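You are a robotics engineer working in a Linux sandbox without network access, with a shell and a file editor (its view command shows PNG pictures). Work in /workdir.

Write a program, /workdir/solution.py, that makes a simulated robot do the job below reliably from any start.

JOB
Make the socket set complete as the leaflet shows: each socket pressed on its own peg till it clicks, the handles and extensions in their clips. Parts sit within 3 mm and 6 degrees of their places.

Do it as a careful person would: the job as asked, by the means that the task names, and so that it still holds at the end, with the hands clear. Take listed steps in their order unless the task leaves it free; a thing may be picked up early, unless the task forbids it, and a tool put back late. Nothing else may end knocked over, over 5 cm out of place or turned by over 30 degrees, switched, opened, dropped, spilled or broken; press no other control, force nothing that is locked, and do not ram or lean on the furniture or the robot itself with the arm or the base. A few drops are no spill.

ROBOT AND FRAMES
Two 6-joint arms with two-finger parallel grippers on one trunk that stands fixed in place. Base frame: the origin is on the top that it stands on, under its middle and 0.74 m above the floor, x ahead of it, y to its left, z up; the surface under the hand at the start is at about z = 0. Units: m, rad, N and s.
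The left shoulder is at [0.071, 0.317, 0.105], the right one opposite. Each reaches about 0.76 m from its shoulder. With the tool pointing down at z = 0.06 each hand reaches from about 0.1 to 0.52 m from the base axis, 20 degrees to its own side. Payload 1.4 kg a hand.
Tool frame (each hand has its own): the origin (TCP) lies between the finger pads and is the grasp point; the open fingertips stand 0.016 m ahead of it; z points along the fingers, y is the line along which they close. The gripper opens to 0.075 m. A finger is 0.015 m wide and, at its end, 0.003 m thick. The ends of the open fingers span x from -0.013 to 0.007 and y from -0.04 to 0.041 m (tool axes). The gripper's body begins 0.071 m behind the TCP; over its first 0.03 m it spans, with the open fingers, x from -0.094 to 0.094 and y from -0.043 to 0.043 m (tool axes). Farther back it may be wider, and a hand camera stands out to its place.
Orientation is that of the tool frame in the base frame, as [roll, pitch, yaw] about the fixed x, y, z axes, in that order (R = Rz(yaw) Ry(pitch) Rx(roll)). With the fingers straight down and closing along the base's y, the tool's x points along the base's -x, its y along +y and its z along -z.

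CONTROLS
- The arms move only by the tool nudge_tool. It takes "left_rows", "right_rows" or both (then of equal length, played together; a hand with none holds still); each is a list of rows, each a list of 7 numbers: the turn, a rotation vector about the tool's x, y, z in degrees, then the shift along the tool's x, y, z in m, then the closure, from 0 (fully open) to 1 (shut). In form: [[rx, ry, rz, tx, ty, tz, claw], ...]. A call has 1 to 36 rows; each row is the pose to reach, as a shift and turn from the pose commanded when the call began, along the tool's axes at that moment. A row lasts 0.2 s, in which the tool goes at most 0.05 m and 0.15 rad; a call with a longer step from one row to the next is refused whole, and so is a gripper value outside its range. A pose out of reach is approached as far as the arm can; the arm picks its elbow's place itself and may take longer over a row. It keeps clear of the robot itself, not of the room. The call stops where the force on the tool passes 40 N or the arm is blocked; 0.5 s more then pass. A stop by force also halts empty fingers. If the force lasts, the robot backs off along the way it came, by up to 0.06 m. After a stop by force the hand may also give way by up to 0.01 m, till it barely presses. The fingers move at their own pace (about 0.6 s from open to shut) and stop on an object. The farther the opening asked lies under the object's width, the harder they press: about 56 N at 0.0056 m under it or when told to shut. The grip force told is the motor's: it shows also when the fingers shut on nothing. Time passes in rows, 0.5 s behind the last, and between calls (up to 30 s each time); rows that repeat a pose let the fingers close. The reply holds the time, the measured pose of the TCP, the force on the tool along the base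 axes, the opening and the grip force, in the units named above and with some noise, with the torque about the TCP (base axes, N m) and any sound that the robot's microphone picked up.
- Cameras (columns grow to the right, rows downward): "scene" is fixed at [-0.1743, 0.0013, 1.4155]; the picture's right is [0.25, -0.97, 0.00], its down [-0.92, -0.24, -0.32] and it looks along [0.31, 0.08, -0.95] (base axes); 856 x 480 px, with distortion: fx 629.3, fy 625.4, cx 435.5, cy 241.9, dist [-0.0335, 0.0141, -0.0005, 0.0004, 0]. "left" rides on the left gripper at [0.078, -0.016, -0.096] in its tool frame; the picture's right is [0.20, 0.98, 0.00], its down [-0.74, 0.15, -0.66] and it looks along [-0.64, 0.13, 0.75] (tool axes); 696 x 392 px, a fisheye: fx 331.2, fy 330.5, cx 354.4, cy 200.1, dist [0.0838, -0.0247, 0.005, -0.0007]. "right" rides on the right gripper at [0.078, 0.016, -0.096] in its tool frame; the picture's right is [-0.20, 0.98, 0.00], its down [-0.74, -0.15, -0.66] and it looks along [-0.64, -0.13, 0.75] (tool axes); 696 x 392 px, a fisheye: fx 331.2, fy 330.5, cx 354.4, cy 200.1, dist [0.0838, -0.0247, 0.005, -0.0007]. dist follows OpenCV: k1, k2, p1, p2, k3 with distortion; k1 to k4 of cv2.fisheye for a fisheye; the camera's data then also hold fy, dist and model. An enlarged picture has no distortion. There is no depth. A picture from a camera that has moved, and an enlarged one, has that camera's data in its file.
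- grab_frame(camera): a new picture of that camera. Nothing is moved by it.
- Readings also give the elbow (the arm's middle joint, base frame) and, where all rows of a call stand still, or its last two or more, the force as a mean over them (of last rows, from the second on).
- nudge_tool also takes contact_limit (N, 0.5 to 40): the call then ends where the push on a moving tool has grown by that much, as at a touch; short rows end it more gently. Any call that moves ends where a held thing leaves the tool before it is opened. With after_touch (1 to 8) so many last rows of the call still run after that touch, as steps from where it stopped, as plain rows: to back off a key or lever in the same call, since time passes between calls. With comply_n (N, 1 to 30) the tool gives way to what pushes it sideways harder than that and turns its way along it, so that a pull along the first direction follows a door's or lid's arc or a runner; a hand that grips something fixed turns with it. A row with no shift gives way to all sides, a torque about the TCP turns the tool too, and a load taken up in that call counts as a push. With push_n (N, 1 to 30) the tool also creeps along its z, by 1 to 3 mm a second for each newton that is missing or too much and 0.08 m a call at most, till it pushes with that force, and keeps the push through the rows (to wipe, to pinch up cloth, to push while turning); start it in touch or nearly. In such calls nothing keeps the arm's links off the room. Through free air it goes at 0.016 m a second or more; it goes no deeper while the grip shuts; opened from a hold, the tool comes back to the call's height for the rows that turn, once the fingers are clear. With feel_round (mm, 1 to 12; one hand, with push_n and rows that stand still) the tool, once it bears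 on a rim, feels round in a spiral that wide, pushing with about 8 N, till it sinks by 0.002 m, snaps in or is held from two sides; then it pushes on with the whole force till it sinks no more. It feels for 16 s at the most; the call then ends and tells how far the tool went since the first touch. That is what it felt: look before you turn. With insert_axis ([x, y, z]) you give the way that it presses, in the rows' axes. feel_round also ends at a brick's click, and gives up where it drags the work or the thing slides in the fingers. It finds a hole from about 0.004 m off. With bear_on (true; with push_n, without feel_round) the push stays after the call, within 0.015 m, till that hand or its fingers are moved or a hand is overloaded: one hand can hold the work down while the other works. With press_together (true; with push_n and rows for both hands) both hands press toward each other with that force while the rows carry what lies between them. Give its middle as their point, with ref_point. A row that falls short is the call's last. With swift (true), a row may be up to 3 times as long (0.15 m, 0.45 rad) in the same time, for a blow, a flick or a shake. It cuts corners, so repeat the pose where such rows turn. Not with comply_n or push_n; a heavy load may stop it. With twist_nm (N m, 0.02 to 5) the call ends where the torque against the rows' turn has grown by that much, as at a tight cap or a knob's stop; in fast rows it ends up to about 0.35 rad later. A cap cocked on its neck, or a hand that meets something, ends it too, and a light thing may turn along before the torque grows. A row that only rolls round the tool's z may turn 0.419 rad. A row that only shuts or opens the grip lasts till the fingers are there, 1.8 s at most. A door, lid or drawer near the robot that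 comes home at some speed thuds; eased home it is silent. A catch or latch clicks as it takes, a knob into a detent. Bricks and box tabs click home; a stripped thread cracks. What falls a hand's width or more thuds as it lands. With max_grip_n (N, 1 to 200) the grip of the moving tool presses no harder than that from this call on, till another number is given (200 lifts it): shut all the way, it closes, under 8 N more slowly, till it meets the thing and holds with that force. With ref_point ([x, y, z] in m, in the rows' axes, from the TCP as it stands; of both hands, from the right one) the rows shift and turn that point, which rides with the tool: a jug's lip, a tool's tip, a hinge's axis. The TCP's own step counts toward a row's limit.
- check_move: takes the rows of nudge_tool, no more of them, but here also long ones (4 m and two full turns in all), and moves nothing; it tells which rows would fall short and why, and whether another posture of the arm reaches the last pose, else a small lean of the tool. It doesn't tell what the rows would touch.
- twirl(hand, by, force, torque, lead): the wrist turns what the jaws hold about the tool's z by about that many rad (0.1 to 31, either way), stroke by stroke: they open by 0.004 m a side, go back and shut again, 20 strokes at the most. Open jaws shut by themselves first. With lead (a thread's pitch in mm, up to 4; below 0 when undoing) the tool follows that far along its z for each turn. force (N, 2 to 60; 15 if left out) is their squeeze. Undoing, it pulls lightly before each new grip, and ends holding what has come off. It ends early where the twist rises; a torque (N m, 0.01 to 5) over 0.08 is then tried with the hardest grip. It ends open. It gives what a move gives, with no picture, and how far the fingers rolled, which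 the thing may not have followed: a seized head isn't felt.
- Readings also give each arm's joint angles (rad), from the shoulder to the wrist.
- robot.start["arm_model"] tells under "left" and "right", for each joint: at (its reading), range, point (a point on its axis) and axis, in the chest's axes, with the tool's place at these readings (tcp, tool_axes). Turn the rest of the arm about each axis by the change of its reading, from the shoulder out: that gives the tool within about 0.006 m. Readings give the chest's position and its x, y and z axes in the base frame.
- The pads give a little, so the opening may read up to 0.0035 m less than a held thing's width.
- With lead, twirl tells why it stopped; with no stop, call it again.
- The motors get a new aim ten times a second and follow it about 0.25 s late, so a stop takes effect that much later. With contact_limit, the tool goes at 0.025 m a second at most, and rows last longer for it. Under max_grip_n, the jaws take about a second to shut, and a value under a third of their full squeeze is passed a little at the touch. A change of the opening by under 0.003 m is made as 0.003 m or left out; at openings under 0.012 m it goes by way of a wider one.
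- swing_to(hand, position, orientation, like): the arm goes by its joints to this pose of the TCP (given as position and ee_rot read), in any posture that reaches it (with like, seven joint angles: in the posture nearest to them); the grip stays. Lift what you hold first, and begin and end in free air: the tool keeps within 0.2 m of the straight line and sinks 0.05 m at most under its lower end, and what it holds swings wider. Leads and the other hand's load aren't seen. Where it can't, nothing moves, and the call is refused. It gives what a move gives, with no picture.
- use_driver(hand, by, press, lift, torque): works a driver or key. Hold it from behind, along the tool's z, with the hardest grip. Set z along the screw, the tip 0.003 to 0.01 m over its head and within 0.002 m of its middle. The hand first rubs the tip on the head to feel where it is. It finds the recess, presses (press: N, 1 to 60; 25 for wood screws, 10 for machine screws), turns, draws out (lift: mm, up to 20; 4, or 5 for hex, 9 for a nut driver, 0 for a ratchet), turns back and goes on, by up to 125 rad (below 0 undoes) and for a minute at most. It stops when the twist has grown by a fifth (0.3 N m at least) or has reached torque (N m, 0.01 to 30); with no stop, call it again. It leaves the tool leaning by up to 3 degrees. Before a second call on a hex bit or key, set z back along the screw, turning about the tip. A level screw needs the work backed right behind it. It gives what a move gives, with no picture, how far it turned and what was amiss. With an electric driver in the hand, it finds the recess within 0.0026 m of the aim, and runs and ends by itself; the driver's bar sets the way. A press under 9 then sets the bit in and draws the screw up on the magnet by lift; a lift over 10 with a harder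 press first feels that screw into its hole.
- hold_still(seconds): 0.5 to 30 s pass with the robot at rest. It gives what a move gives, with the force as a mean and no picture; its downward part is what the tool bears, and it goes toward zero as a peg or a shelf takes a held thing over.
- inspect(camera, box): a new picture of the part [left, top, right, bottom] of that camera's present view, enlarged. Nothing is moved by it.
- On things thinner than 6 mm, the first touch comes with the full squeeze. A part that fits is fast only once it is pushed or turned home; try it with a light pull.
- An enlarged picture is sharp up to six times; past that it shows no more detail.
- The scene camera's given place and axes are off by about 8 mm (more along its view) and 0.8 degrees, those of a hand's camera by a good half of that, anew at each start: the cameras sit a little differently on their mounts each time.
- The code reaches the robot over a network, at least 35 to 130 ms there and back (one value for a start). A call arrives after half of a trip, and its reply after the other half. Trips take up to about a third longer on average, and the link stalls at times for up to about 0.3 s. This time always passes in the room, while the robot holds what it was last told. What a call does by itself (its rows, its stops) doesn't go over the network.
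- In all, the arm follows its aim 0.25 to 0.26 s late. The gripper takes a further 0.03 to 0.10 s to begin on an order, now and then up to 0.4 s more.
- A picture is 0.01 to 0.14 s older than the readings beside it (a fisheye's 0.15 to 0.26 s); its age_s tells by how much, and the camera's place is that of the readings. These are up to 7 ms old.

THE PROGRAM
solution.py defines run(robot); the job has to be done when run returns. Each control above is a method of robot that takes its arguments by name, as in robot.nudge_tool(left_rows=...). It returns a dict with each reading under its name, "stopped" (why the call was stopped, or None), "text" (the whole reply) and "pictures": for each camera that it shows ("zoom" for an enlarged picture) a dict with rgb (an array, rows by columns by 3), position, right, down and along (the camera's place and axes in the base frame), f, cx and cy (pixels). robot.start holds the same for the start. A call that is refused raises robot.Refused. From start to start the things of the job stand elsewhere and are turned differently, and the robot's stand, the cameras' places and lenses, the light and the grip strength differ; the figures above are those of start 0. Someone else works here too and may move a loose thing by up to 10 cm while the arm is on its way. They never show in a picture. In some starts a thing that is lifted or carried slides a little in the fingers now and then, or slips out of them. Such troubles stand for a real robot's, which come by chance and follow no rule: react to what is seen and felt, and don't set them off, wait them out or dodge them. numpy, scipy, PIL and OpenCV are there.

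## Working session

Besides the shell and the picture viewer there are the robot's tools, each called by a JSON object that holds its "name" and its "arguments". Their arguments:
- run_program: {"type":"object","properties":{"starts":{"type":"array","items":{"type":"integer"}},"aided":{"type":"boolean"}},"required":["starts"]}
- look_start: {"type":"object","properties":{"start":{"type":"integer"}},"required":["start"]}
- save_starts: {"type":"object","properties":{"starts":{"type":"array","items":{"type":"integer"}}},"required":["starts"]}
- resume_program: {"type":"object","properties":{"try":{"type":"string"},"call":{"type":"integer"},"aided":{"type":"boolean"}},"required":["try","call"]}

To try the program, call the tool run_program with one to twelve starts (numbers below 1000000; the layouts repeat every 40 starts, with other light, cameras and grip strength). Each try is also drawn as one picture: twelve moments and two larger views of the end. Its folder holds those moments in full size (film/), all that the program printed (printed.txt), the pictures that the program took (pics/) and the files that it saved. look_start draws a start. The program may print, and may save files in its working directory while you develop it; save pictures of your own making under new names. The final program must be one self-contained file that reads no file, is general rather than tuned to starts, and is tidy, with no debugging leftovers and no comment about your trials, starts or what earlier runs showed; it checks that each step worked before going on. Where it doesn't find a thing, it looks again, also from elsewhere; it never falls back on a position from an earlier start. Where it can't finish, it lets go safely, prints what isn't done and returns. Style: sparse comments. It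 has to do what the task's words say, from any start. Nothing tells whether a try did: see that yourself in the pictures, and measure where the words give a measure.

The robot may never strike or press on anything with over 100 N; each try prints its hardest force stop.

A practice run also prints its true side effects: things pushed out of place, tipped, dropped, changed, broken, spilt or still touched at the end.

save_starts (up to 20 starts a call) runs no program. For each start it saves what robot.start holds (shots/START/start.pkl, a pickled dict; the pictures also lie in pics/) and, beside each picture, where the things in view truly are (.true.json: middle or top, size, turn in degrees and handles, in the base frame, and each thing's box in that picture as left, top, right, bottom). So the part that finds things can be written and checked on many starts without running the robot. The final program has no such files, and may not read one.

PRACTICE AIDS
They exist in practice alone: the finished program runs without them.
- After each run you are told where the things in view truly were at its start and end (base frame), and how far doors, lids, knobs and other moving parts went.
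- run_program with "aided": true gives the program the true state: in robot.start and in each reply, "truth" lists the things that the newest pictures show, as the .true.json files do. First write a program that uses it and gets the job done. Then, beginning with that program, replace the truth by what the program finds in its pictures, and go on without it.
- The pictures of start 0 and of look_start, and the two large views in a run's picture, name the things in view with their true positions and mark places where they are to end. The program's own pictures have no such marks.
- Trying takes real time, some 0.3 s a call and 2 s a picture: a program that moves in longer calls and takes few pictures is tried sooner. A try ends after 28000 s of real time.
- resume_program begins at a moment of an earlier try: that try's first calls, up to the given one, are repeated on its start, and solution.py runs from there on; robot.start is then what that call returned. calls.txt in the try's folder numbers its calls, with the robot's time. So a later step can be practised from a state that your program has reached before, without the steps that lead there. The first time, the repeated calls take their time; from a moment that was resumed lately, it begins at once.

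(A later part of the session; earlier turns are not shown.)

```bash
cd /workdir && cat src/g_plan.py && cat src/i_job.py
```

```text
# ---------------------------------------------------------------- grasps

TIP = 16 * MM
HOVER = 40 * MM
TAKING_SPARE, LEAVING_SPARE = 13 * MM, 7 * MM
TIGHT = -10  # merits below this are of grasps that may brush something
WEDGED = -23  # below this, a seated neighbour is taken off to make room
HOVER_EYE = np.array([0.078, 0, -0.136])


def raised(T, height):
    return shift(np.multiply.outer(height, Z)) @ T


def hovering(arm, T, height=HOVER):
    """The tool's pose so high above T. Fingers that point at the arm's own foot also draw back from it."""
    back = -T[..., :3, 2] * [1, 1, 0]
    inward = (back * unit((T - arm.base)[..., :3, 3] * [1, 1, 0])).sum(-1, keepdims=True)
    return shift(np.asarray(height)[..., None] * (Z + back * np.clip((inward - 0.42) / 0.1, 0, 1))) @ T


@dataclass
class Grasp:
    hold: np.ndarray  # the part's pose in the tool's frame
    width: float
    cost: float


def crosswise(along, flip, tilt, roll, beyond):
    """The hand's pose across a tool, with the fingertips so far beyond its axis."""
    return (about(Z, roll) @ shift(Z * along) @ about(Y, -np.pi / 2) @ about(Z, flip)
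            @ shift(Z * beyond) @ about(Y, -tilt) @ shift(-Z * TIP))


def tool_grasps(part, rolls, freedom=0):
    """Grasps across a tool: at its usual grips, from which the camera sees its borders, else near its balance, else anywhere."""
    grips, tilts, depths = part.grips, [0, 15, 28], [5.5 * MM, 11 * MM]
    if freedom == 1:
        grips = np.r_[grips, part.balance + np.arange(-40, 41, 10) * MM]
    elif freedom == 2:
        grips, tilts, depths = np.arange(8 * MM, part.length, 12 * MM), [-30, -15, 0, 15, 30, 45], [5.5 * MM]
    grips = [z for z in grips if any(z0 + 5 * MM < z < z1 - 5 * MM and colour for z0, z1, _, colour in part.sections)]
    found = []
    for along, flip, tilt, roll, depth in grid(grips, [0, np.pi], np.multiply(tilts, DEG), np.multiply(rolls, DEG), depths):
        radius = part.radius_at(along)
        beyond = min(at(part.rest, Z * along)[2] - 6 * MM * abs(tilt) - abs(roll) * (radius + 6 * MM) - 0.5 * MM, depth)
        tool = crosswise(along, flip, tilt, roll, beyond)
        sights = unit(apply(inv(tool), [Z * corners[0, 0] for _, corners in part.borders]) - HOVER_EYE)
        steepness = ((1 - (sights @ tool[2, :3]) ** 2) ** 2 * (sights[:, 0] < -0.2)).max()
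        cost = 100 * abs(along - part.balance) if freedom else 5 * (1 - steepness)
        found.append(Grasp(inv(tool), 2 * radius, 12 * abs(roll) + 3 * abs(tilt - 10 * DEG) + (depth < 6 * MM) + cost))
    return found


def socket_grasps(part, leans, anywhere=False):
    """Grasps at the given angles between the fingers and the way from the socket's top to its foot."""
    narrow = part.top_radius < part.sections[0][2] and not part.deep
    places = np.arange(max(part.balance, 30 * MM) - 10 * MM * part.deep, part.length - 7 * MM, 10 * MM)
    if anywhere:
        places = [z for z in np.arange(5 * MM, part.length - 3 * MM, 5 * MM)
                  if part.radius_at(z - 6 * MM) < part.radius_at(z) + 1.5 * MM]
    elif narrow:
        places = [10 * MM]
    found = []
    for lean in np.multiply(leans, DEG):
        if abs(np.sin(lean)) > 0.85:
            offsets = [(along, 0, depth, 300 * (8 * MM - depth) + 150 * anywhere * abs(along - part.balance))
                       for along, depth in grid(places, [4 * MM, 8 * MM])]
        else:
            along = 12 * MM if abs(lean) > 2 else part.length - (13 if narrow else 17) * MM
            offsets = [(along, -6 * MM * min(np.sin(lean), 0), 0, 4 * abs(np.arctan(np.tan(lean)) - 15 * DEG))]
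        for along, aside, depth, cost in offsets:
            tool = shift(Z * along) @ about(Y, np.pi - lean) @ shift([aside, 0, depth - TIP])
            found.append(Grasp(inv(tool), 2 * part.radius_at(along), cost))
    return found


def end_grasps(part):
    """Grasps of a lying socket by its two ends."""
    return [Grasp(inv(shift(Z * part.length / 2) @ about(X, side * np.pi / 2) @ shift([aside, 0, depth - TIP])),
                  part.length, 5 + 4 * part.deep + 400 * (abs(aside) + 4 * MM - depth))
            for side, aside, depth in grid([-1, 1], [-4 * MM, 0, 4 * MM], [0, 4 * MM])]


def present_stance(part, freedom=0):
    """The part's present way of resting on the table, and the grasps for moving it so."""
    if isinstance(part, Tool):
        freedom = max(freedom, part.stray)
        return part.rest, tool_grasps(part, [0, -12, 12, -30, 30] if freedom else [0, -12, 12], freedom)
    if not part.toppled:
        return part.rest, socket_grasps(part, [-45, -36, -24, -12, 0, 10, 20, 30, 40])
    if part.pose[2, 2] < -0.7:
        return part.upside_down, socket_grasps(part, [-170, -160, 170])
    grasps = socket_grasps(part, [-140, -115, -90, -65, -45, 45, 65, 90, 115, 140], freedom > 0)
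    return part.on_its_side, grasps + end_grasps(part) * (freedom > 1)


def next_stance(part):
    """The way of resting that rights a toppled part by one step, and the grasps for turning it so."""
    if isinstance(part, Ratchet):
        way = np.sign(part.roll)
        return raised(part.rest, 9 * MM) @ about(Z, -way * 78 * DEG), tool_grasps(part, way * np.array([30, 36]))
    leans = np.array([-56, -50, -44, -38, -25, 25, 38, 44, 50, 56])
    if part.pose[2, 2] < -0.7:
        return part.on_its_side, socket_grasps(part, np.sign(leans) * 180 - leans)
    edge = shift(X * part.sections[0][2])
    return edge @ about(Y, 0.45 * np.arctan2(edge[0, 3], part.balance)) @ inv(edge), socket_grasps(part, leans)


def approaches(world, arm, part, pose, grasps, seating=False):
    """For each grasp, the merit and the pose of the best tool pose for the part at this place."""
    spare = LEAVING_SPARE if seating else TAKING_SPARE
    spins = np.arange(36 if isinstance(part, Socket) else 1) * 10 * DEG
    tools = (pose @ about(Z, spins))[None] @ inv(np.array([grasp.hold for grasp in grasps]))[:, None]
    merits = np.full(tools.shape[:2], -np.inf)
    possible = (tools[..., 2, 2] < -0.5) & arm.reaches(raised(tools, -4 * MM)) & arm.reaches(hovering(arm, tools))
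    widths = np.array([grasp.width for grasp in grasps])
    for width in set(widths[possible.any(1)]):
        chosen = possible & (widths == width)[:, None]
        q = arm.joints_for(hovering(arm, tools[chosen], [[0], [0.012], [0.025], [HOVER]]))
        slack = world.slack(arm, q.reshape(-1, 6), width + spare, without=[part]).reshape(4, -1).min(0)
        slack = np.minimum(slack, world.slack(arm, q[0], width - 2 * MM, without=[part]))
        if seating:
            pressing = q[0] + arm.yielding(q[0], at(inv(tools[chosen]), at(pose, Z * part.datum)), -18 * Z)
            slack = np.minimum(slack, guard_slack(arm, pressing, width, np.zeros((0, 4))))
        strain = (2 * abs(q[0, :, 4]) + 0.7 * q[0, :, 5] ** 2 + 10 * np.maximum(0.2 - joint_room(q).min(0), 0))
        merit = 6 + np.minimum(slack, 9 * MM) / MM - strain
        merits[chosen] = np.select([slack > 1.5 * MM, slack > -4.5 * MM], [merit, 2 * (slack / MM + TIGHT) + merit], -np.inf)
    for tried in world.tried_grasps:
        merits -= 12 * (norm(at(tools - tried, Z * TIP), axis=-1) < 7 * MM) * (abs(tools[..., :3, 1] @ tried[:3, 1]) > 0.9)
    best = merits.argmax(1)
    return merits[np.arange(len(best)), best], tools[np.arange(len(best)), best]


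def options(world, part, pose, grasps, seating=False):
    return {arm: approaches(world, arm, part, pose, grasps, seating) for arm in world.arms}


@dataclass
class Leg:
    """One carry of a part by one arm."""
    merit: float = -np.inf
    part: Part = None
    arm: Arm = None
    grasp: Grasp = None
    source: np.ndarray = None
    target: np.ndarray = None
    rest: np.ndarray = None  # the part's pose at the end, if that is not its home


def best_of(legs):
    return max([Leg(), *legs], key=lambda leg: leg.merit)


def best_leg(part, grasps, sources, targets, rest=None):
    legs = []
    for arm in sources:
        merits = np.minimum(sources[arm][0], targets[arm][0]) - [grasp.cost for grasp in grasps]
        k = merits.argmax()
        legs.append(Leg(merits[k], part, arm, grasps[k], sources[arm][1][k], targets[arm][1][k], rest))
    return best_of(legs)


def resting_places(world, part, stance, rng, count):
    """Free poses on the table where the part can be set down for a new grip."""
    x, y, yaw = rng.uniform([0.13, -0.45, -np.pi], [0.45, 0.45, np.pi], (1500, 3)).T
    poses = shift(np.c_[x, y + world.table_middle[1], 0 * x]) @ about(Z, yaw) @ shift(
        -at(stance, Z * part.length / 2) * [1, 1, 0]) @ stance
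    axis = apply(poses, np.outer(np.linspace(0, part.length, 6), Z))
    things = world.fixtures() + world.obstacles([part])[1:]
    room = np.min([thing.distance(axis).min(1) for thing in things], 0) - part.radius
    reach = np.array([norm(axis.mean(1) - arm.base[:3, 3], axis=1) for arm in world.arms])
    ends = [part.pose, world.home(part)][:1 + (not part.toppled)]
    needed = np.argmin([norm(at(T, Z * part.length / 2) - [arm.base[:3, 3] for arm in world.arms], axis=1) for T in ends], 1)
    awkward = abs(reach[needed] - 0.32).max(0) + np.maximum(0.06 - room, 0) * 2 + 0.04 * rng.random(len(x))
    awkward += 0.1 * norm(axis.mean(1) - world.holder[:3, 3], axis=1)
    return poses[room > 0.02][np.argsort(awkward[room > 0.02])[:count]]


def plan_shift(world, part, rng, worth, to_beat=-np.inf):
    """The best carry to a free place on the table; worth tells how good a place is to go on from."""
    for freedom in range(3):
        stance, grasps = present_stance(part, freedom)
        sources = options(world, part, part.pose, grasps)
        best, limit = Leg(), best_leg(part, grasps, sources, sources).merit
        if limit > (0 if freedom == 0 else TIGHT):
            break
    if limit > to_beat:
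        for tried, pose in enumerate(resting_places(world, part, stance, rng, 40)):
            leg = best_leg(part, grasps, sources, options(world, part, pose, grasps), pose)
            if leg.merit > best.merit:
                leg.merit = min(leg.merit, worth(pose))
                best = best_of([best, leg])
            if best.merit > min(limit, 10) - 0.25 * tried:
                break
    return best if best.merit > to_beat else Leg()


def plan_leg(world, part, rng, whim, good_enough):
    """The next carry: of the part to its goal, else to a better place to go on from, else of a neighbour out of its way."""
    if part.stray:
        stance, grasps = next_stance(part) if part.toppled else present_stance(part)
        goals = [(pose, options(world, part, pose, grasps)) for pose in resting_places(world, part, stance, rng, 24)]
    elif world.neighbours(part, world.home(part), 3 * MM):
        return Leg()
    else:
        grasps = present_stance(part)[1]
        goals = [(None, options(world, part, world.home(part), grasps, seating=True))]
    for grasp in grasps:
        grasp.cost += whim * rng.random()

    def onward(pose):
        sources = options(world, part, pose, grasps)
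        return best_of(best_leg(part, grasps, sources, targets, rest) for rest, targets in goals)

    best = onward(part.pose)
    if best.merit < good_enough:
        best = best_of([best, plan_shift(world, part, rng, lambda pose: onward(pose).merit, best.merit + 3)])
    for neighbour in world.neighbours(part, part.pose, 0.07) + world.neighbours(part, part.pose, 0.012, seated=True):
        if best.merit < (WEDGED if neighbour.seated else TIGHT):
            best = best_of([best, plan_shift(world, neighbour, rng, lambda pose: 100 * norm(pose[:3, 3] - part.middle), TIGHT)])
    return best
# ---------------------------------------------------------------- the job

def aligned(actual, wanted, along):
    """The smallest motion that brings a part's axis, and the point so far along it, to where they are wanted."""
    swing = np.cross(actual[:3, 2], wanted[:3, 2])
    return shift(at(wanted, Z * along)) @ turn(swing) @ shift(-at(actual, Z * along))


class Job(Lookout):
    def spot(self, arm, part):
        """Corrects the part's pose from a close view."""
        view = arm.look()
        if part.stray:
            by_holder = self.sight_holder(arm, view)
            account_for(view, *scenery(self.world, part))
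            spreads = np.geomspace(2 * MM, 0.5 * MM, 5)
            pose = refine(self.world, part, part.pose[None], [view], self.rng, spreads, free=[1, 1, 0, 0, 0, 1])
            total, seen = evidence(part, pose[None], [view])
            there = total[0] > 0.03 * seen[0]
            note('spot', part.name, total[0] / (seen[0] + 1e-9), seen[0] / part.length / part.radius, (pose - part.pose)[:3, 3] / MM)
            pose = part.pose if by_holder else pose
        else:
            self.mark_others(part, [view])
            score, pose = polish(part, part.pose, [view], strict=False)
            there = score > 0.3
            if isinstance(part, Tool):
                ends, slid = slide_along(part, pose, view)
                pose = slid if ends > 0.25 else pose
            note('spot', part.name, score, (pose - part.pose)[:3, 3] / MM)
        if not there:
            part.lose()
            raise Trouble(f'the {part.name} is no longer where it was')
        part.pose = pose

    def pick(self, part, leg):
        arm, grip = leg.arm, inv(part.pose) @ leg.source
        opening = leg.grasp.width + (TAKING_SPARE if leg.merit > TIGHT else LEAVING_SPARE)
        self.travel(arm, arm.joints_for(hovering(arm, leg.source)), opening)
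        self.spot(arm, part)
        compare(self, part, part.pose)
        if part.stray:
            self.world.tried_grasps.append(part.pose @ grip)
        if not arm.settle(hovering(arm, part.pose @ grip, 10 * MM), Z * TIP, 2 * MM, 3):
            part.lose()
            raise Trouble(f'something is in the way of the {part.name}')
        if isinstance(part, Socket) and not part.stray:
            arm.settle(part.pose @ grip, Z * TIP, 2 * MM, 2)
        else:
            arm.line(part.pose @ grip, learn=False)
        arm.set_opening(0)
        width = arm.reading('gripper_width')
        hold = inv(arm.pose) @ part.pose
        note('  width', arm.hand, (width - leg.grasp.width) / MM, (inv(leg.grasp.hold) @ hold)[:3, 3] / MM, twist(leg.grasp.hold)[3:] / DEG)
        along = at(inv(hold), Z * TIP)[2]
        end_for_end = 2 * part.radius_at(part.length - along) if part.stray else leg.grasp.width
        if min(abs(width + 1.2 * MM - size) for size in (leg.grasp.width, end_for_end)) > 4 * MM:
            arm.set_opening(opening)
            part.lose()
            raise Trouble(f'missed the {part.name}')
        centred = hold.copy()
        centred[1, 2:] = leg.grasp.hold[1, 2:]
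        arm.held, arm.width = part, width
        arm.hold = aligned(hold, centred, along) @ hold
        sockets = [other for other in self.world.parts if other.seated and isinstance(other, Socket)]
        gripping, arm.sounds, part.seated = arm.pose, '', False
        arm.line(hovering(arm, gripping))
        if sockets and part not in sockets and 'pop' in arm.sounds:
            part.lose()
            arm.held = min(sockets, key=lambda other: norm(other.middle - gripping[:3, 3]))
            arm.hold, arm.held.seated = inv(gripping) @ arm.held.pose, False
            raise Trouble(f'the {arm.held.name} came off its peg')

    def measure_hold(self, arm):
        """Fits the held socket to an enlarged picture."""
        part = arm.held
        pixels = arm.lens.image_of(apply(inv(arm.mount) @ arm.hold, part_surface(part)))
        view = arm.look(np.r_[np.maximum(pixels.min(0) - 15, 0), np.minimum(pixels.max(0) + 15, arm.lens.size)])
        fits = []
        for slide in (0, -6 * MM, 6 * MM, -12 * MM):
            start = view.tool @ arm.hold @ shift(Z * slide)
            fits.append(fit_part(part, view, start, view.tool @ shift(Z * 0.008), [1.5 * MM, 1 * MM, 2 * MM, 0.01, 0.012, 0.01]))
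            if fits[-1].share > 0.6:
                break
        fit = max(fits, key=lambda fit: fit.share + 0.16 * (fit is fits[0]))
        hold = inv(view.tool) @ fit.pose
        note('  hold', len(fits), fit.inliers, fit.share, twist(hold @ inv(arm.hold))[3:] / DEG, (hold - arm.hold)[:3, 3] / MM)
        if fit.share < 0.36:
            raise Trouble(f'the {part.name} has shifted in the fingers')
        arm.hold = hold

    def line_up(self, arm):
        """Brings the held part over its mount; gives the tool's pose with the part at home."""
        part = arm.held
        arm.line(raised(aligned(arm.pose @ arm.hold, self.world.home(part), part.datum) @ arm.pose, part.clearance + 5 * MM))
        view = arm.look()
        self.follow_holder(arm, view)
        compare(self, arm.held, view.tool @ arm.hold)
        return aligned(view.tool @ arm.hold, self.world.home(part), part.datum) @ arm.pose

    def lower(self, arm, goal):
        datum = at(arm.hold, Z * arm.held.datum)
        arm.settle(raised(goal, arm.held.clearance), datum, 1.2 * MM, 6)
        arm.sounds = ''
        arm.line(goal, step=0.004, learn=False)
        note('  down', (at(arm.pose, datum) - at(goal, datum)) / MM, arm.reading('ft_force'), (arm.pose @ arm.hold)[2, 2] / DEG)

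    def press(self, arm, goal):
        """Pushes the held socket down ever harder until it clicks, unless it stands on top of its peg."""
        foot, relaxed = arm.hold[:3, 3], arm.aim
        for force in (14, 18, 22):
            if arm.clicked:
                break
            arm.push(foot, -Z * force)
            miss = at(arm.pose, foot) - at(goal, foot)
            note('  push', force, miss / MM, arm.reading('ft_force'))
            if miss[2] > 6.5 * MM or norm(miss[:2]) > 5 * MM:
                break
        if arm.aim_known:
            arm.send([relaxed] * 2)

    def release(self, arm, spare):
        arm.set_opening(arm.reading('gripper_width') + spare + 1.5 * MM)
        arm.held = None
        arm.line(hovering(arm, arm.pose))

    def seat_socket(self, arm):
        """The picture leaves a held socket's distance a little open, so a miss is followed by nearer and farther guesses."""
        part = arm.held
        for farther in np.array([-1, -3, 0.5, -2, 2, -4.5]) * MM:
            self.measure_hold(arm)
            seen = arm.hold
            sight = seen[:3, 3] - arm.mount[:3, 3]
            arm.hold = shift(sight * farther / norm(np.cross(sight, seen[:3, 2]))) @ seen
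            goal = self.line_up(arm)
            self.lower(arm, goal)
            self.press(arm, goal)
            if arm.clicked:
                part.pose, part.seated = self.world.home(part), True
                self.release(arm, LEAVING_SPARE)
                return
            arm.line(raised(goal, 30 * MM))
            arm.hold = seen
        raise Trouble(f'the {part.name} does not click home')

    def seat_tool(self, arm):
        """Dips the tool's thick end between the end stops, draws it back against its stop and beds the whole in the clips."""
        part = arm.held
        goal, home = self.line_up(arm), self.world.home(part)
        axis = home[:3, 2]
        dipped = home @ shift(-X * 1.5 * MM) @ about(Y, 12 * MM / part.length) @ inv(home) @ goal
        self.lower(arm, shift(axis * 3.5 * MM) @ dipped)
        state(self, arm, 'dip')
        arm.line(shift(-axis * 9 * MM) @ dipped, step=0.004, learn=False)
        state(self, arm, 'draw')
        stop = at(inv(goal @ arm.hold) @ arm.pose, arm.hold[:3, 3])[2]
        arm.line(shift(axis * (stop - 2 * MM) - Z * 2 * MM) @ goal, step=0.004, learn=False)
        state(self, arm, 'lay')
        arm.push(at(arm.hold, Z * part.datum), -12 * Z - axis)
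        state(self, arm, 'push')
        arm.relax()
        part.pose = home
        self.release(arm, LEAVING_SPARE)
        self.check_tool(part)

    def square_up(self, ratchet):
        """Turns the ratchet upright by pinching its drive square, and leans it on one wall of its clips so that it stays so."""
        grasps = [Grasp(inv(crosswise(ratchet.drive[2], flip, tilt, 0, -11 * MM - 5 * MM * tilt)),
                        ratchet.drive_width + 10 * MM, 8 * tilt)
                  for flip, tilt in grid([0, np.pi], np.array([0, 15, 28]) * DEG)]
        choices = options(self.world, ratchet, ratchet.pose, grasps)
        leg = best_leg(ratchet, grasps, choices, choices)
        if leg.merit < TIGHT:
            return
        arm = leg.arm
        self.travel(arm, arm.joints_for(hovering(arm, leg.source)), leg.grasp.width + TAKING_SPARE)
        self.follow_holder(arm, arm.look())
        compare(self, ratchet, ratchet.pose)
        goal = ratchet.pose @ inv(leg.grasp.hold)
        arm.settle(raised(goal, 16 * MM), Z * TIP, 1.2 * MM)
        arm.line(goal, step=0.004, learn=False)
        arm.set_opening(0)
        upright = abs(arm.reading('gripper_width') + 0.6 * MM - ratchet.drive_width) < 3 * MM
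        note('  square', arm.hand, leg.merit, arm.reading('gripper_width') / MM, twist(inv(goal) @ arm.pose) / np.repeat([MM, DEG], 3))
        if upright:
            arm.line(ratchet.pose @ shift(Y * 4 * MM) @ about(Z, 1.5 * DEG) @ inv(leg.grasp.hold), learn=False)
        else:
            ratchet.lose()
        arm.relax()
        self.release(arm, TAKING_SPARE)

    def side_view(self, part):
        """A view of the tool's clips from the side."""
        home = self.world.home(part)

        def sideways(eyes):
            sight = unit(eyes - at(home, Z * np.mean(part.sections[1][:2])))
            return -abs(sight @ home[:3, 2]) - 2 * abs(sight[:, 2] - 0.75)

        return self.holder_view(apply(home, np.outer(np.linspace(-0.01, part.length + 0.01, 7), Z)), sideways)

    def check_tool(self, part):
        """Looks whether a tool lies level between its end stops; if it seems not to, further views have a vote."""
        votes = 0
        for _ in range(3):
            view, home = self.side_view(part), self.world.home(part)
            score = agreement(part, home @ shift(np.outer([-2, 0, 2], Z * MM)), [view], strict=False).max()
            slope = shaft_slope(part, home, view)
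            note('  check', score, slope / DEG)
            compare(self, part, part.pose)
            votes += 1 if score > 0.33 and -1.4 * DEG < slope < 2 * DEG else -1
            if votes not in (-1, 0):
                break
        part.seated = votes > 0
        if not part.seated:
            part.lose()

    def set_down(self, arm, rest):
        part = arm.held
        goal = aligned(arm.pose @ arm.hold, rest, part.length / 2) @ arm.pose
        arm.settle(raised(goal, 8 * MM), Z * TIP, 3 * MM, 2)
        arm.line(raised(goal, -2.5 * MM), learn=False)
        part.pose = shift(rest[:3, 3] * [1, 1, 0]) if rest[2, 2] > 0.7 else rest
        self.release(arm, TAKING_SPARE)
        if part.stray:
            part.lose()

    def carry(self, leg):
        part, arm = leg.part, leg.arm
        self.pick(part, leg)
        self.travel(arm, arm.joints_for(hovering(arm, leg.target)))
        if leg.rest is not None:
            self.set_down(arm, leg.rest)
        elif isinstance(part, Socket):
            self.seat_socket(arm)
        else:
            self.seat_tool(arm)

    def put_back(self, arm):
        """Sets the held part down on the table, in whichever way its grasp allows."""
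        part, grasp = arm.held, Grasp(arm.hold, arm.width, 0.0)
        hanging = downward(0 * Z, 0, 0) @ arm.hold
        for stance in part.stances + [raised(hanging, max(TIP, -apply(hanging, part_surface(part))[:, 2].min()))]:
            places = resting_places(self.world, part, stance, self.rng, 40)
            choices = [approaches(self.world, arm, part, place, [grasp]) for place in places]
            usable = [(merits[0] + 4 * self.rng.random(), place, tools[0])
                      for place, (merits, tools) in zip(places, choices) if merits[0] > TIGHT]
            if usable:
                _, place, tool = max(usable, key=lambda item: item[0])
                self.travel(arm, arm.joints_for(hovering(arm, tool)))
                part.stray = True
                return self.set_down(arm, place)
        raise Trouble(f'no place to set the {part.name} down')

    def recover(self):
        """Gets the hands clear and empty after a setback."""
        for arm in self.arms:
            if arm.opening == 0 and not arm.held:
                with suppress(Trouble):
                    arm.set_opening(arm.reading('gripper_width') + LEAVING_SPARE)
            self.get_clear(arm)
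            for _ in range(3):
                if arm.held:
                    with suppress(Trouble):
                        self.put_back(arm)
                    self.get_clear(arm)

    def take_stock(self):
        """Finds every part whose place is not known, so that the hands can keep clear of it."""
        for part in self.world.parts:
            if part.pose is None and not part.missing:
                part.missing = not self.find(part)

    def put_home(self, part):
        setbacks = 0
        for attempt in range(14):
            if part.seated or setbacks > 5:
                break
            try:
                self.take_stock()
                if part.pose is None:
                    break
                leg = plan_leg(self.world, part, self.rng, whim=min(setbacks, 4), good_enough=max(6 - 2 * attempt, -3))
                if leg.part is None:
                    note('NO WAY', part.name, part.middle / MM)
                    break
                note('LEG', leg.part.name, leg.arm.hand, leg.merit, 'home' if leg.rest is None else 'rest')
                self.carry(leg)
            except Trouble as trouble:
                setbacks += 1
                note('TROUBLE', str(trouble))
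                report(trouble)
                self.recover()
        checkpoint(self, part.name)

    def complete(self):
        for _ in range(4):
            for part in self.world.parts:
                part.missing = False
                self.put_home(part)
            for part in self.world.parts:
                if isinstance(part, Ratchet) and part.seated:
                    self.square_up(part)
                if isinstance(part, Tool) and part.seated:
                    self.check_tool(part)
            if all(part.seated for part in self.world.parts):
                break

    def withdraw(self):
        """Parks the arms, the one at the holder turned away from it."""
        world = self.world
        self.recover()
        arm = min(self.arms, key=lambda a: norm((a.base - world.holder)[:2, 3]))
        poses = arm.parking + np.outer(np.linspace(-1.3, 1.3, 9), np.eye(6)[0])
        poses = poses[world.slack(arm, poses, arm.opening, wary=True) > 0.03]
        self.travel(arm, max([arm.parking, *poses], key=lambda q: norm((arm.pose_for(q) - world.holder)[:2, 3])))

    def persist(self, step):
        """Whether a step of the job succeeds within a few tries."""
        for attempt in range(4):
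            try:
                if attempt and self.world.holder is not None:
                    self.recover()
                step()
                return True
            except Exception as trouble:
                note('PERSIST', traceback.format_exc()[-600:])
                report(trouble)
        return False


def run(robot):
    job = Job(robot)
    if job.persist(job.survey):
        checkpoint(job, 'survey')
        job.persist(job.complete)
    if job.world.holder is not None and not job.persist(job.withdraw):
        print('Not done: the hands are not back at rest.')
    missing = [part.name for part in job.world.parts if not part.seated]
    print(f'Not done: {", ".join(missing)}.' if missing else 'The set is complete.')
```

```bash
cd /workdir && cat src/f_world.py src/h_look.py
```

```text
# ---------------------------------------------------------------- clearance and routes

def hand_spheres(opening):
    """The gripper as rows of x, y, z and radius in the tool's frame."""
    rows = []
    for z in (16, 10, 4, -2, -10, -20, -30, -42, -54):
        back = np.interp(z, [-54, -49, -39, -20, 1, 16], [-97, -80, -60, -40, -20, -6])
        thick = np.interp(z, [-54, -30, -10, 16], [22, 14, 7, 3])
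        for x in np.linspace(back, 7, int((7 - back) / (7 if z > -15 else 16)) + 2):
            rows += [(x, side * (opening / 2 / MM + y), z, 0) for side in (-1, 1) for y in (0, thick)]
    rows += [(x, y, -78, 16) for x in np.linspace(-86, 0, 6) for y in np.linspace(-34, 34, 5)]
    rows += [(x, y, -108, 21) for x in (30, 58, 86) for y in (-18, 18)]
    rows += [(-44, 0, z, 32) for z in (-110, -140, -170)]
    return np.array(rows) * MM


def outlines(view, solids):
    """The outlines of convex solids, given by their points, that lie before the camera."""
    return [cv2.convexHull((view.project(points) + 0.5).clip(-5e3, 5e3).astype(np.int32))
            for points in solids if ((points - view.eye) @ view.pose[:3, 2]).min() > 0]


def silhouette(view, solids, grow):
    mask = np.zeros(view.size[::-1], np.uint8)
    for polygon in outlines(view, solids):
        cv2.fillConvexPoly(mask, polygon, 1)
    return cv2.dilate(mask, np.ones((2 * grow + 1,) * 2, np.uint8)) > 0


def hand_cover(view):
    """The pixels of a hand camera's view that its own fingers cover, and the picture's border."""
    points = hand_spheres(view.opening)[:, :3]
    solids = [points[(side * points[:, 1] > 0) & (points[:, 2] > low) & (points[:, 2] < high)]
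              for side in (-1, 1) for low, high in ((-0.021, 0.02), (-0.06, -0.019))]
    solids.append(grid([-0.09, 0.007], np.linspace(-0.045, 0.045, 5), [-0.064, -0.075]))
    mask = silhouette(view, [apply(view.tool, solid) for solid in solids], 4)
    return np.pad(mask[3:-3, 3:-3], 3, constant_values=True)


def cylinder(radius, heights):
    return on_side(range(0, 360, 20), radius, heights)


def part_solids(part, pose):
    """The part as short cylinders, each with its colour."""
    return [(colour, apply(pose, cylinder(r, z))) for z0, z1, r, colour in part.sections
            for ends in [np.linspace(z0, z1, int((z1 - z0) / 0.04) + 2)] for z in zip(ends, ends[1:])]


def tiles(pose, low, high, heights):
    """A flat box in pieces that are small enough to stay convex in a fisheye's picture."""
    counts = np.ceil((high - low) / 0.065)
    size = (high - low) / counts
    return [apply(pose, grid([x, x + size[0]], [y, y + size[1]], heights)) for x, y in low + grid(*map(np.arange, counts)) * size]


def part_surface(part):
    return np.array([(r * np.cos(a), r * np.sin(a), z) for z0, z1, r, _ in part.sections
                     for z, a in grid(np.linspace(z0, z1, int((z1 - z0) / 0.015) + 2), np.arange(8) * np.pi / 4)])


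# Spheres of the links as joint frame, x, y, z and radius.
LINK_SPHERES = ([(1, 0, 0, z, 40) for z in range(120, 240, 36)] + [(2, 0, 0, 0, 64), (2, -48, 0, 0, 54)]
                + [(2, -60, 0, z, 36) for z in range(40, 220, 42)]
                + [(3, 0, 0, 0, 44), (3, 0, 0, 74, 38), (3, -38, 0, 74, 40), (3, -72, 0, 74, 40)])
LINK_RADII = np.array([row[4] for row in LINK_SPHERES]) * MM


def link_centres(arm, q):
    frames = [arm.base @ frame for frame in joint_frames(q + arm.errors[6:12])[:4]]
    return np.stack([at(frames[j], np.array(p) * MM) for j, *p, _ in LINK_SPHERES], -2)


def gaps(points, centres, radii):
    """Distance from each point to the nearest of the spheres."""
    squares = (points ** 2).sum(-1)[..., None] + (centres ** 2).sum(-1)[:, None] - 2 * points @ centres.swapaxes(1, 2)
    return (np.sqrt(np.maximum(squares, 0)) - radii).min(-1)


@dataclass
class Obstacle:
    """A box, or a cylinder about z, given by its middle's pose and half sizes, and the room to leave around it."""
    pose: np.ndarray
    half: np.ndarray
    room: float

    def distance(self, points):
        local = abs((points - self.pose[:3, 3]) @ self.pose[:3, :3])
        if len(self.half) == 2:
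            local = np.stack([np.hypot(local[..., 0], local[..., 1]), local[..., 2]], -1)
        beyond = local - self.half
        return norm(np.maximum(beyond, 0), axis=-1) + np.minimum(beyond.max(-1), 0) - self.room


def part_obstacles(part, pose, room):
    return [Obstacle(pose @ shift(Z * (z0 + z1) / 2), np.array([r, (z1 - z0) / 2]), room)
            for z0, z1, r, _ in part.sections]


def rounded_box(x, z, *sizes):
    return Obstacle(shift([x * MM, 0, z * MM]), np.multiply(sizes[:3], MM), sizes[3] * MM)


def guard_slack(arm, q, opening, load):
    """Room from the hand and its load to the feet and upper arms, as the robot's guard reckons it; the other arm is parked."""
    y = opening / 2 / MM
    half = np.array([(-1, y - 2, -3, 15), (-35, y - 3, -59, 32), (0, y + 16, -55, 14),
                     (-55, 31, -77, 17), (-5, 38, -75, 9), (-47, 6, -177, 32)])
    spheres = np.vstack([np.vstack([half, half * [1, -1, 1, 1], (84, -19 * arm.side, -112, 18), (73, 0, -111, 3)]) * MM, load])
    own = apply(forward(q), spheres[:, :3])
    distances = []
    for points, joints, spare in ((own, q, 5 * MM), (own + Y * 2 * arm.read_base[1, 3], arm.parking, 25 * MM)):
        turned = apply(inv(joint_frames(joints)[1]), points)
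        distances += [rounded_box(-3, -77, 20, 83, 24, 21).distance(points) - spare,
                      rounded_box(-9, 22, 8, 0, 23, 46).distance(turned) - spare,
                      rounded_box(-15, 115, 30, 9, 144, 18).distance(turned) - spare]
    return (distances - spheres[:, 3]).min((0, 2))


TABLE = np.array([[-0.04, -0.6], [0.66, 0.6]])
# The side wall, the back wall and the workbench, as the middles of cubes 2 m wide.
SURROUNDINGS = np.array([[0, -1.61, 0], [1.68, 0, 0], [1.2, 1.65, -0.8]])
PARKED_HAND = np.array([(x, 0, z) for x in (-0.06, 0, 0.06) for z in (-0.02, -0.09)])


class World:
    """What is known to stand where."""

    def __init__(self, arms):
        self.arms = arms
        self.parts = make_parts()
        self.holder = None
        self.table_middle = None
        self.leaflet = None
        self.tried_grasps = []  # on dropped parts; one that has failed is not repeated

    def home(self, part):
        return self.holder @ part.home

    @property
    def pole(self):
        return np.mean([(a.base @ inv(a.read_base))[:3, 3] for a in self.arms], 0) * [1, 1, 0]

    @property
    def columns(self):
        return [self.pole] + [arm.base[:3, 3] * [1, 1, 0] for arm in self.arms]

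    @property
    def table(self):
        """The robot's base frame, moved sideways to the middle of the table."""
        stand = shift(self.pole) @ about(Z, np.mean([arm.errors[5] for arm in self.arms]))
        return stand @ shift(Y * at(inv(stand), self.table_middle))

    def fixtures(self):
        """Tall things, which the whole arm has to avoid."""
        foot, width = self.holder @ shift(Y * (HOLDER_HALF[1] - 0.01)), 0.7
        if self.leaflet is not None:
            foot, width = self.leaflet, LEAFLET_SIZE[0]
        sheet = foot @ about(X, LEAFLET_LEAN) @ shift([0, LEAFLET_SIZE[1] / 2, -0.08])
        return [Obstacle(sheet, np.r_[width / 2, LEAFLET_SIZE[1] / 2, 0.08], 0.01),
                Obstacle(shift(self.pole), np.array([0.05, 0.06]), 0.0),
                Obstacle(shift(self.pole) @ about(Y, -0.18), np.array([0.038, 1.0]), 0.0),
                *(Obstacle(pose, np.ones(3), 0.0) for pose in self.table @ shift(SURROUNDINGS))]

    def obstacles(self, without=(), wary=False):
        """Low things, which only the hand can meet. If wary, a part that is missing may stand anywhere."""
        floor = TALLEST * (wary and any(part.pose is None for part in self.parts))
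        found = [Obstacle(shift(Z * (floor - 1)), np.ones(3), -4 * MM),
                 Obstacle(self.holder @ shift(Z * PLATE / 2), np.r_[HOLDER_HALF, PLATE / 2], -2 * MM)]
        for a in self.arms:
            foot = shift(a.base[:3, 3] * [1, 1, 0])
            found += [Obstacle(foot, np.array([0.042, 0.1]), 0.0), Obstacle(foot, np.array([0.037, 0.102, 0.003]), -4 * MM)]
        for part in self.parts:
            if part.pose is not None and part not in without:
                found += part_obstacles(part, part.pose, 0.0 if part.seated else 2 * MM)
            found += [Obstacle(self.holder @ shift(middle), half, 0.0) for middle, half in part.mounts]
        return found

    def slack(self, arm, q, opening, without=(), wary=False):
        """Least distance from the arm at each of the joint poses q to anything else, up to 0.05 m."""
        load = np.pad(apply(arm.hold, part_surface(arm.held)), ((0, 0), (0, 1))) if arm.held else np.zeros((0, 4))
        spheres = np.vstack([hand_spheres(opening), load])
        tools = arm.pose_for(q)
        points, radii = apply(tools, spheres[:, :3]), spheres[:, 3]
        least = np.full(len(q), 0.05)
        fixtures = self.fixtures()
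        obstacles = fixtures + self.obstacles([*without, arm.held], wary)
        for group in (spheres[:, 2] < -0.025, spheres[:, 2] >= -0.025):
            some, sizes = points[:, group], radii[group]
            middles = some.mean(1)
            extent = (norm(some[0] - middles[0], axis=1) + sizes).max()
            for obstacle in obstacles:
                near = obstacle.distance(middles) - extent < least
                if near.any():
                    least[near] = np.minimum(least[near], (obstacle.distance(some[near]) - sizes).min(1))
        links = link_centres(arm, q)
        for fixture in fixtures:
            least = np.minimum(least, (fixture.distance(links) - LINK_RADII).min(1))
        outer = (radii > 0) | (np.arange(len(radii)) % 7 == 0)
        mine, sizes = points[:, outer], radii[outer]
        least = np.minimum(least, guard_slack(arm, q, opening, load))
        other = next(a for a in self.arms if a is not arm)
        theirs = np.vstack([link_centres(other, other.parking), apply(other.pose_for(other.parking), PARKED_HAND)])
        mine, sizes = np.concatenate([mine, links], 1), np.r_[sizes, LINK_RADII]
        least = np.minimum(least, (gaps(mine, theirs[None], 0.065) - sizes).min(1))
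        for refused in arm.refused:
            least[abs(q - refused).max(1) < 0.06] = -0.01
        return least

    def neighbours(self, part, pose, reach, seated=False):
        """The loose or else the seated parts within reach of this one at the given pose, nearest first."""
        points = apply(pose, np.vstack([part_surface(part), part_surface(part) * Z]))
        gap = {other: min(thing.distance(points).min() for thing in part_obstacles(other, other.pose, 0))
               for other in self.parts if other is not part and other.pose is not None and other.seated == seated}
        return sorted((other for other in gap if gap[other] < reach), key=gap.get)

    def spots(self, centre=None, radius=2.0):
        """Points of the table in front of the leaflet, within a circle."""
        spots = grid(np.arange(-0.03, 0.66, 0.004), self.table_middle[1] + np.arange(-0.6, 0.6, 0.004), [0])
        spots = spots[(abs(apply(inv(self.leaflet), spots)[:, :2] - [0, 0.09]) > [LEAFLET_SIZE[0] / 2, 0.09]).any(1)]
        return spots if centre is None else spots[norm((spots - centre)[:, :2], axis=1) < radius]

    def free(self, spots):
        """Those of the spots on which nothing is known to stand."""
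        free = (abs(apply(inv(self.holder), spots)[:, :2]) > HOLDER_HALF).any(1)
        for part in self.parts:
            if part.pose is not None and not part.seated:
                for thing in part_obstacles(part, part.pose, 6 * MM):
                    free &= thing.distance(spots + Z * thing.pose[2, 3]) > 0
        return spots[free]

    def hidden(self, eyes, points):
        """Whether the robot's columns or the leaflet lie between each eye and each point."""
        rays = (points - eyes[:, None])[..., :2]
        hidden = np.zeros(rays.shape[:2], bool)
        for column in self.columns:
            to_column = (column - eyes)[:, None, :2]
            share = np.clip((to_column * rays).sum(-1) / (rays * rays).sum(-1), 0, 1)
            hidden |= norm(to_column - share[..., None] * rays, axis=-1) < 0.065
        if self.leaflet is not None:
            to_sheet = inv(self.leaflet @ about(X, LEAFLET_LEAN))
            a, b = apply(to_sheet, eyes)[:, None], apply(to_sheet, points)[None]
            crossing = a + (b - a) * (a[..., 2:] / (a[..., 2:] - b[..., 2:] + 1e-9))
            hidden |= (a[..., 2] * b[..., 2] < 0) & (abs(crossing[..., 0]) < LEAFLET_SIZE[0] / 2)
        return hidden

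    def route(self, arm, goal, opening, rng, margin=0.018):
        """Joint waypoints to the goal that keep clear of everything."""
        start = arm.joints

        def slack(q):
            return self.slack(arm, q, max(opening, arm.width if arm.held else arm.opening), wary=True)

        ends = slack(np.array([start, goal]))

        def clear(a, b):
            q = np.linspace(a, b, int(abs(b - a).max() / 0.06) + 2)
            tools = arm.pose_for(q)[:, :3, 3]
            need = margin
            for end, room in zip((start, goal), ends):
                need = np.minimum(need, room - 0.002 + 0.2 * norm(tools - arm.pose_for(end)[:3, 3], axis=1))
            return bool((slack(q) > need).all())

        if clear(start, goal):
            return [goal]
        for rise in (0.02, 0.04, 0.065, 0.1):
            a, b = (q - np.eye(6)[1] * rise / norm(forward(q)[:2, 3]) for q in (start, goal))
            if min(joint_room(a), joint_room(b)) > 0.03 and clear(a, b) and clear(start, a) and clear(b, goal):
                return [a, b, goal]
        vias = start + np.clip(rng.uniform(-0.3, 1.3, (500, 1)), 0, 1) * (goal - start)
        vias[:, 1:5] += rng.random((500, 1)) * (arm.parking - vias)[:, 1:5]
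        vias += rng.normal(0, 1, (500, 6)) * rng.uniform(0.02, 0.4, (500, 1))
        vias = vias[(joint_room(vias) > 0.05) & (abs(vias[:, 1:4].sum(1) - np.pi) < 0.9)]
        vias = vias[slack(vias) > margin]
        vias = vias[np.argsort(norm(vias - start, axis=1) + norm(vias - goal, axis=1))]
        outward, inward = [], []
        for via in vias:
            first, last = clear(start, via), clear(via, goal)
            if first and last:
                return [via, goal]
            outward += [via] * first
            inward += [via] * last
            pairs = [(via, q) for q in inward[-6:]] * first + [(q, via) for q in outward[-6:]] * last
            for pair in pairs:
                if clear(*pair):
                    return [*pair, goal]
        if margin > 0.008:
            return self.route(arm, goal, opening, rng, 0.6 * margin)
        raise Trouble(f'no clear route for the {arm.hand} arm')


# ---------------------------------------------------------------- looking around

HOLDER_SPOTS = grid(np.linspace(-0.16, 0.16, 7), np.linspace(-0.085, 0.085, 4), [0])


def levelled(pose, eye):
    """The pose, swung about the eye that saw it until it lies flat, and set on the table."""
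    pose = shift(eye) @ turn(np.cross(pose[:3, 2], Z)) @ shift(-eye) @ pose
    return shift(pose[:3, 3] * [1, 1, 0]) @ about(Z, np.arctan2(pose[1, 0], pose[0, 0]))


class Lookout:
    """Chooses views, keeps the arms calibrated and finds things."""

    def __init__(self, robot):
        self.robot = robot
        self.arms = [Arm(robot, 'left'), Arm(robot, 'right')]
        self.world = World(self.arms)
        self.rng = np.random.default_rng(0)

    def travel(self, arm, goal, opening=None):
        opening = arm.opening if opening is None else opening
        for other in self.arms:
            if other is not arm and abs(other.joints - other.parking).max() > 0.1:
                other.swing(self.world.route(other, other.parking, other.opening, self.rng))
                other.aim_known = False
        if not arm.aim_known:
            arm.resync()
        arm.swing(self.world.route(arm, goal, opening, self.rng), opening)

    def get_clear(self, arm):
        """Lifts a hand that has been stopped, step by step along the freest of the ways that lead up."""
        for _ in range(6):
            pose = arm.pose
            if pose[2, 3] > 0.07 and self.world.slack(arm, arm.joints[None], arm.opening)[0] > 6 * MM:
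                return
            ways = unit(np.vstack([Z, Z + self.rng.normal(0, 0.8, (80, 3))]))
            ways = ways[arm.reaches(shift(0.025 * ways) @ pose, 0.0)]
            if len(ways):
                room = sum(self.world.slack(arm, arm.joints_for(shift(step * ways) @ pose), arm.opening).clip(max=0.01)
                           for step in (0.008, 0.025))
                with suppress(Trouble):
                    arm.line(shift(0.025 * ways[np.argmax(room + 0.03 * ways[:, 2])]) @ pose, learn=False)

    def draw_in(self):
        for arm in self.arms:
            arm.resync(rise=0.01)
            goal = arm.parking
            arm.swing([np.r_[arm.joints[0], goal[1:5], arm.joints[5]], goal], opening=5 * MM)

    def view_choices(self, arm, points, count=2500):
        """Random joint poses, and how well each of them shows each point."""
        r, bearing, z, yaw, tilt = self.rng.uniform([0.11, -1.9, 0.115, -1.8, -0.15], [0.45, 1.9, 0.19, 1.8, 0.5], (count, 5)).T
        places = arm.base[:3, 3] * [1, 1, 0] + np.c_[r * np.cos(bearing), r * np.sin(bearing), z]
        tools = downward(places, bearing + yaw, tilt) @ about(X, self.rng.normal(0, 0.1, count))
        tools = tools[arm.reaches(tools, 0.08) & (places[:, 0] > 0.09)]
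        tools = tools[self.world.slack(arm, arm.joints_for(tools), 5 * MM, wary=True) > 0.02]
        local = apply(inv(tools @ arm.mount), points)
        rays = at(tools, arm.mount[:3, 3])[:, None] - points
        distance, slant = norm(rays, axis=-1), np.arccos(unit(rays)[..., 2])
        pixels = arm.lens.image_of(local)
        tip = arm.lens.image_of(at(inv(arm.mount), Z * 0.016))
        behind_fingers = pixels[..., 1] > tip[1] - 25 + 0.5 * np.maximum(abs(pixels[..., 0] - tip[0]) - 30, 0)
        visible = arm.lens.inside(pixels, 18) & ~behind_fingers & ~self.world.hidden(at(tools, arm.mount[:3, 3]), points)
        quality = visible * np.clip((0.42 - distance) / 0.17, 0, 1)
        return arm.joints_for(tools), quality * np.clip(np.minimum(slant - 0.2, 1.1 - slant) / 0.2, 0, 1)

    def tour(self, arm, stops):
        """Visits the joint poses, nearest first, and yields a picture from each."""
        stops = list(stops)
        while stops:
            stop = stops.pop(np.argmin([norm((q - arm.joints) * [2, 1, 1, 1, 1, 1]) for q in stops]))
            try:
                self.travel(arm, stop, 5 * MM)
            except Trouble as trouble:
                note('TOUR', str(trouble))
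                report(trouble)
                for stopped in self.arms:
                    self.get_clear(stopped)
                continue
            yield arm.look()

    def mark_others(self, part, views):
        """Strikes the holder, the leaflet and the other parts from the views' backdrops."""
        world = self.world
        solids = [solid for other in world.parts if other is not part and other.pose is not None
                  for _, solid in part_solids(other, other.pose)]
        solids += tiles(world.holder, -HOLDER_HALF, HOLDER_HALF, [0, RIM_TOP])
        solids += tiles(world.leaflet @ about(X, LEAFLET_LEAN), LEAFLET_SIZE * [-0.5, 0], LEAFLET_SIZE * [0.5, 0.5], [0])
        for view in views:
            view.backdrop = np.where(silhouette(view, solids, 2), -1, view.codes)

    def fit_holder(self, arm, view, start, loose):
        poses = {part: view.tool @ arm.hold if part is arm.held else part.pose for part in self.world.parts}
        solids = [solid for part, pose in poses.items() if pose is not None for _, solid in part_solids(part, pose)]
        spread, reaches = ((0.03, 0.1), (20, 12, 8, 5, 3, 2, 2)) if loose else ((0.003, 0.012), (8, 5, 3, 2))
        fit = fit_edges(view, lambda T: holder_edges(self.world.parts, at(inv(T), view.eye)), start, view.tool,
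                        np.repeat(spread, 3), reaches, silhouette(view, solids, 3) | (view.codes < 0))
        note('   holder', loose, fit.inliers, fit.share, (inv(view.tool) @ fit.pose @ inv(start) @ view.tool)[:3, 3] / MM)
        return fit if fit.inliers > (200 if loose else 60) and fit.share > 0.45 else None

    def sight_holder(self, arm, view, search=False):
        """Corrects the view's pose by the holder's print, and the arm's calibration with it."""
        world = self.world
        start = search_holder(view, world.parts, world.holder, 0.07, 10 * DEG) if search else world.holder
        fit = self.fit_holder(arm, view, start, search)
        if fit is None:
            return False
        view.pose = world.holder @ inv(fit.pose) @ view.pose
        view.tool = view.pose @ inv(arm.mount)
        arm.calibrate(view.joints, view.pose, fit.information)
        return True

    def follow_holder(self, arm, view):
        """Sights the holder in a view that must show it, and takes its place anew if it has been moved."""
        world = self.world
        if self.sight_holder(arm, view):
            return
        fit = self.fit_holder(arm, view, search_holder(view, world.parts, world.holder, 0.11, 15 * DEG), loose=True)
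        if fit:
            note('MOVED', (levelled(fit.pose, view.eye) - world.holder)[:3, 3] / MM)
            world.holder = levelled(fit.pose, view.eye)
            for part in world.parts:
                if part.seated:
                    part.pose = world.home(part)
            self.sight_holder(arm, view)

    def holder_view(self, points, bonus=lambda eyes: 0):
        """The best view that either arm can get of some points on the holder."""
        choices = []
        for arm in self.arms:
            joints, quality = self.view_choices(arm, points, 5000)
            merit = quality.min(1) + quality.mean(1) + bonus(at(arm.pose_for(joints), arm.mount[:3, 3]))
            choices.append((merit.max() + 0.15 * arm.aim_known, arm, joints[merit.argmax()]))
        _, arm, joints = max(choices, key=lambda item: item[0])
        self.travel(arm, joints, 5 * MM)
        view = arm.look()
        self.follow_holder(arm, view)
        return view

    def find_holder(self):
        """Turns each hand towards the table's middle, and takes the holder's place from the better view of it."""
        world = self.world
        for swing in (0.7, 1.05, 0.3):
            found = []
            for arm in self.arms:
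                arm.swing([arm.parking - np.eye(6)[0] * arm.side * swing])
                view = arm.look()
                arm.swing([arm.parking])
                guess = search_holder(view, world.parts, shift(X * 0.3) @ about(Z, -np.pi / 2), 0.36, 20 * DEG)
                fit = self.fit_holder(arm, view, guess, loose=True)
                if fit:
                    found.append((fit.inliers, levelled(fit.pose, view.eye)))
            if found:
                world.holder = max(found, key=lambda item: item[0])[1]
                world.table_middle = world.holder[:3, 3]
                return
        raise Trouble('the holder is not to be found')

    def calibrate(self, arm, count=10):
        """Sights the holder from postures that differ widely, and gives the views."""
        views = []
        for batch in (1, 2, count - 3, 3, 3):
            if len(arm.sightings) > count - 3:
                break
            joints, quality = self.view_choices(arm, apply(self.world.holder, HOLDER_SPOTS))
            shown = quality.mean(1)
            keep = shown > (0.55 if batch > 1 else 0.8) * shown.max()
            joints, shown = joints[keep], shown[keep]
            taken = [q for q, _, _ in arm.sightings]
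            stops = []
            for _ in range(batch):
                novelty = np.min([norm((joints - q) * [1, 1.5, 1.5, 2, 2, 0.8], axis=1) for q in taken + stops] or [shown], 0)
                stops.append(joints[novelty.argmax()])
            for view in self.tour(arm, stops):
                views.append(view)
                if not self.sight_holder(arm, view, search=len(arm.sightings) < 4):
                    self.sight_holder(arm, view, search=True)
        if len(arm.sightings) < count / 2:
            raise Trouble(f'the {arm.hand} hand cannot make out the holder')
        return views

    def scan(self, spots, sides=2.0):
        """Takes views that together show each spot from more than one side."""
        cells = np.unique(np.round(spots / 0.03), axis=0) * 0.03 + Z * 0.02
        need = np.full(len(cells), sides)
        views = []
        for arm in sorted(self.arms, key=lambda a: -abs(a.joints - a.parking).max()):
            own = cells[:, 1] * arm.side > -0.05
            if need[own].sum() < 3:
                continue
            joints, quality = self.view_choices(arm, cells)
            stops = []
            while len(joints):
                gain = np.minimum(quality, need)[:, own].sum(1)
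                best = gain.argmax()
                if gain[best] < min(6, 0.12 * len(cells)):
                    break
                stops.append(joints[best])
                need = np.maximum(need - quality[best], 0)
                quality[norm(joints - joints[best], axis=1) < 0.5] = 0
            for view in self.tour(arm, stops):
                self.sight_holder(arm, view)
                views.append(view)
        return views

    def survey(self):
        """Finds the holder, the leaflet and the parts."""
        world = self.world
        self.draw_in()
        self.find_holder()
        views = [view for arm in self.arms for view in self.calibrate(arm)]
        world.leaflet = search_leaflet(views, world.holder)
        spots = world.free(world.spots())
        views += self.scan(spots[(abs(spots[:, :2] - [0.295, world.table_middle[1]]) < [0.255, 0.54]).all(1)])
        for arm in self.arms:
            arm.gain = white_balance([view for view in views if view.arm is arm], world.holder)
        views = [view.arm.place_view(view) for view in views]
        for part in sorted(world.parts, key=lambda p: (-p.length, -p.radius)):
            self.identify(part, views, spots)

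    def identify(self, part, views, spots):
        """Whether the part rests on one of the spots in its ordinary way."""
        self.mark_others(part, views)
        spots = self.world.free(spots)
        score, pose = locate(part, views, spots) if len(spots) else (0, None)
        note('  identify', part.name, score * 10)
        if score > 0.45:
            part.pose, part.stray = pose, False
        return score > 0.45

    def find(self, part):
        """Looks for a part in widening circles, and more closely at what may be it."""
        world, views, finds = self.world, [], []
        with suppress(Trouble):
            views.append(self.holder_view(apply(world.holder, HOLDER_SPOTS)))
        for radius in (0.12, 0.25, 2.0):
            spots = world.spots(part.last_seen, radius + part.length / 3)
            views += self.scan(spots)
            score, pose = seek(world, part, views, spots, self.rng)
            if score > 0.06:
                spots = world.spots(at(pose, Z * part.length / 2), 0.02 + part.length / 2)
                views += self.scan(spots, 3.0)
                finds.append((*seek(world, part, views, spots, self.rng), spots))
                if finds[-1][0] > 0.22:
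                    break
        score, pose, spots = max(finds, key=lambda item: item[0], default=(0, None, None))
        if score < 0.07:
            return False
        if not (rests_as_usual(part, pose) and self.identify(part, views, spots)):
            part.pose, part.stray = stray_pose(part, pose), True
        elif isinstance(part, Ratchet):
            part.roll = drive_roll(part, views)
            part.stray = part.toppled
            note('  roll', part.roll / DEG)
        compare(self, part, part.pose)
        return True
```

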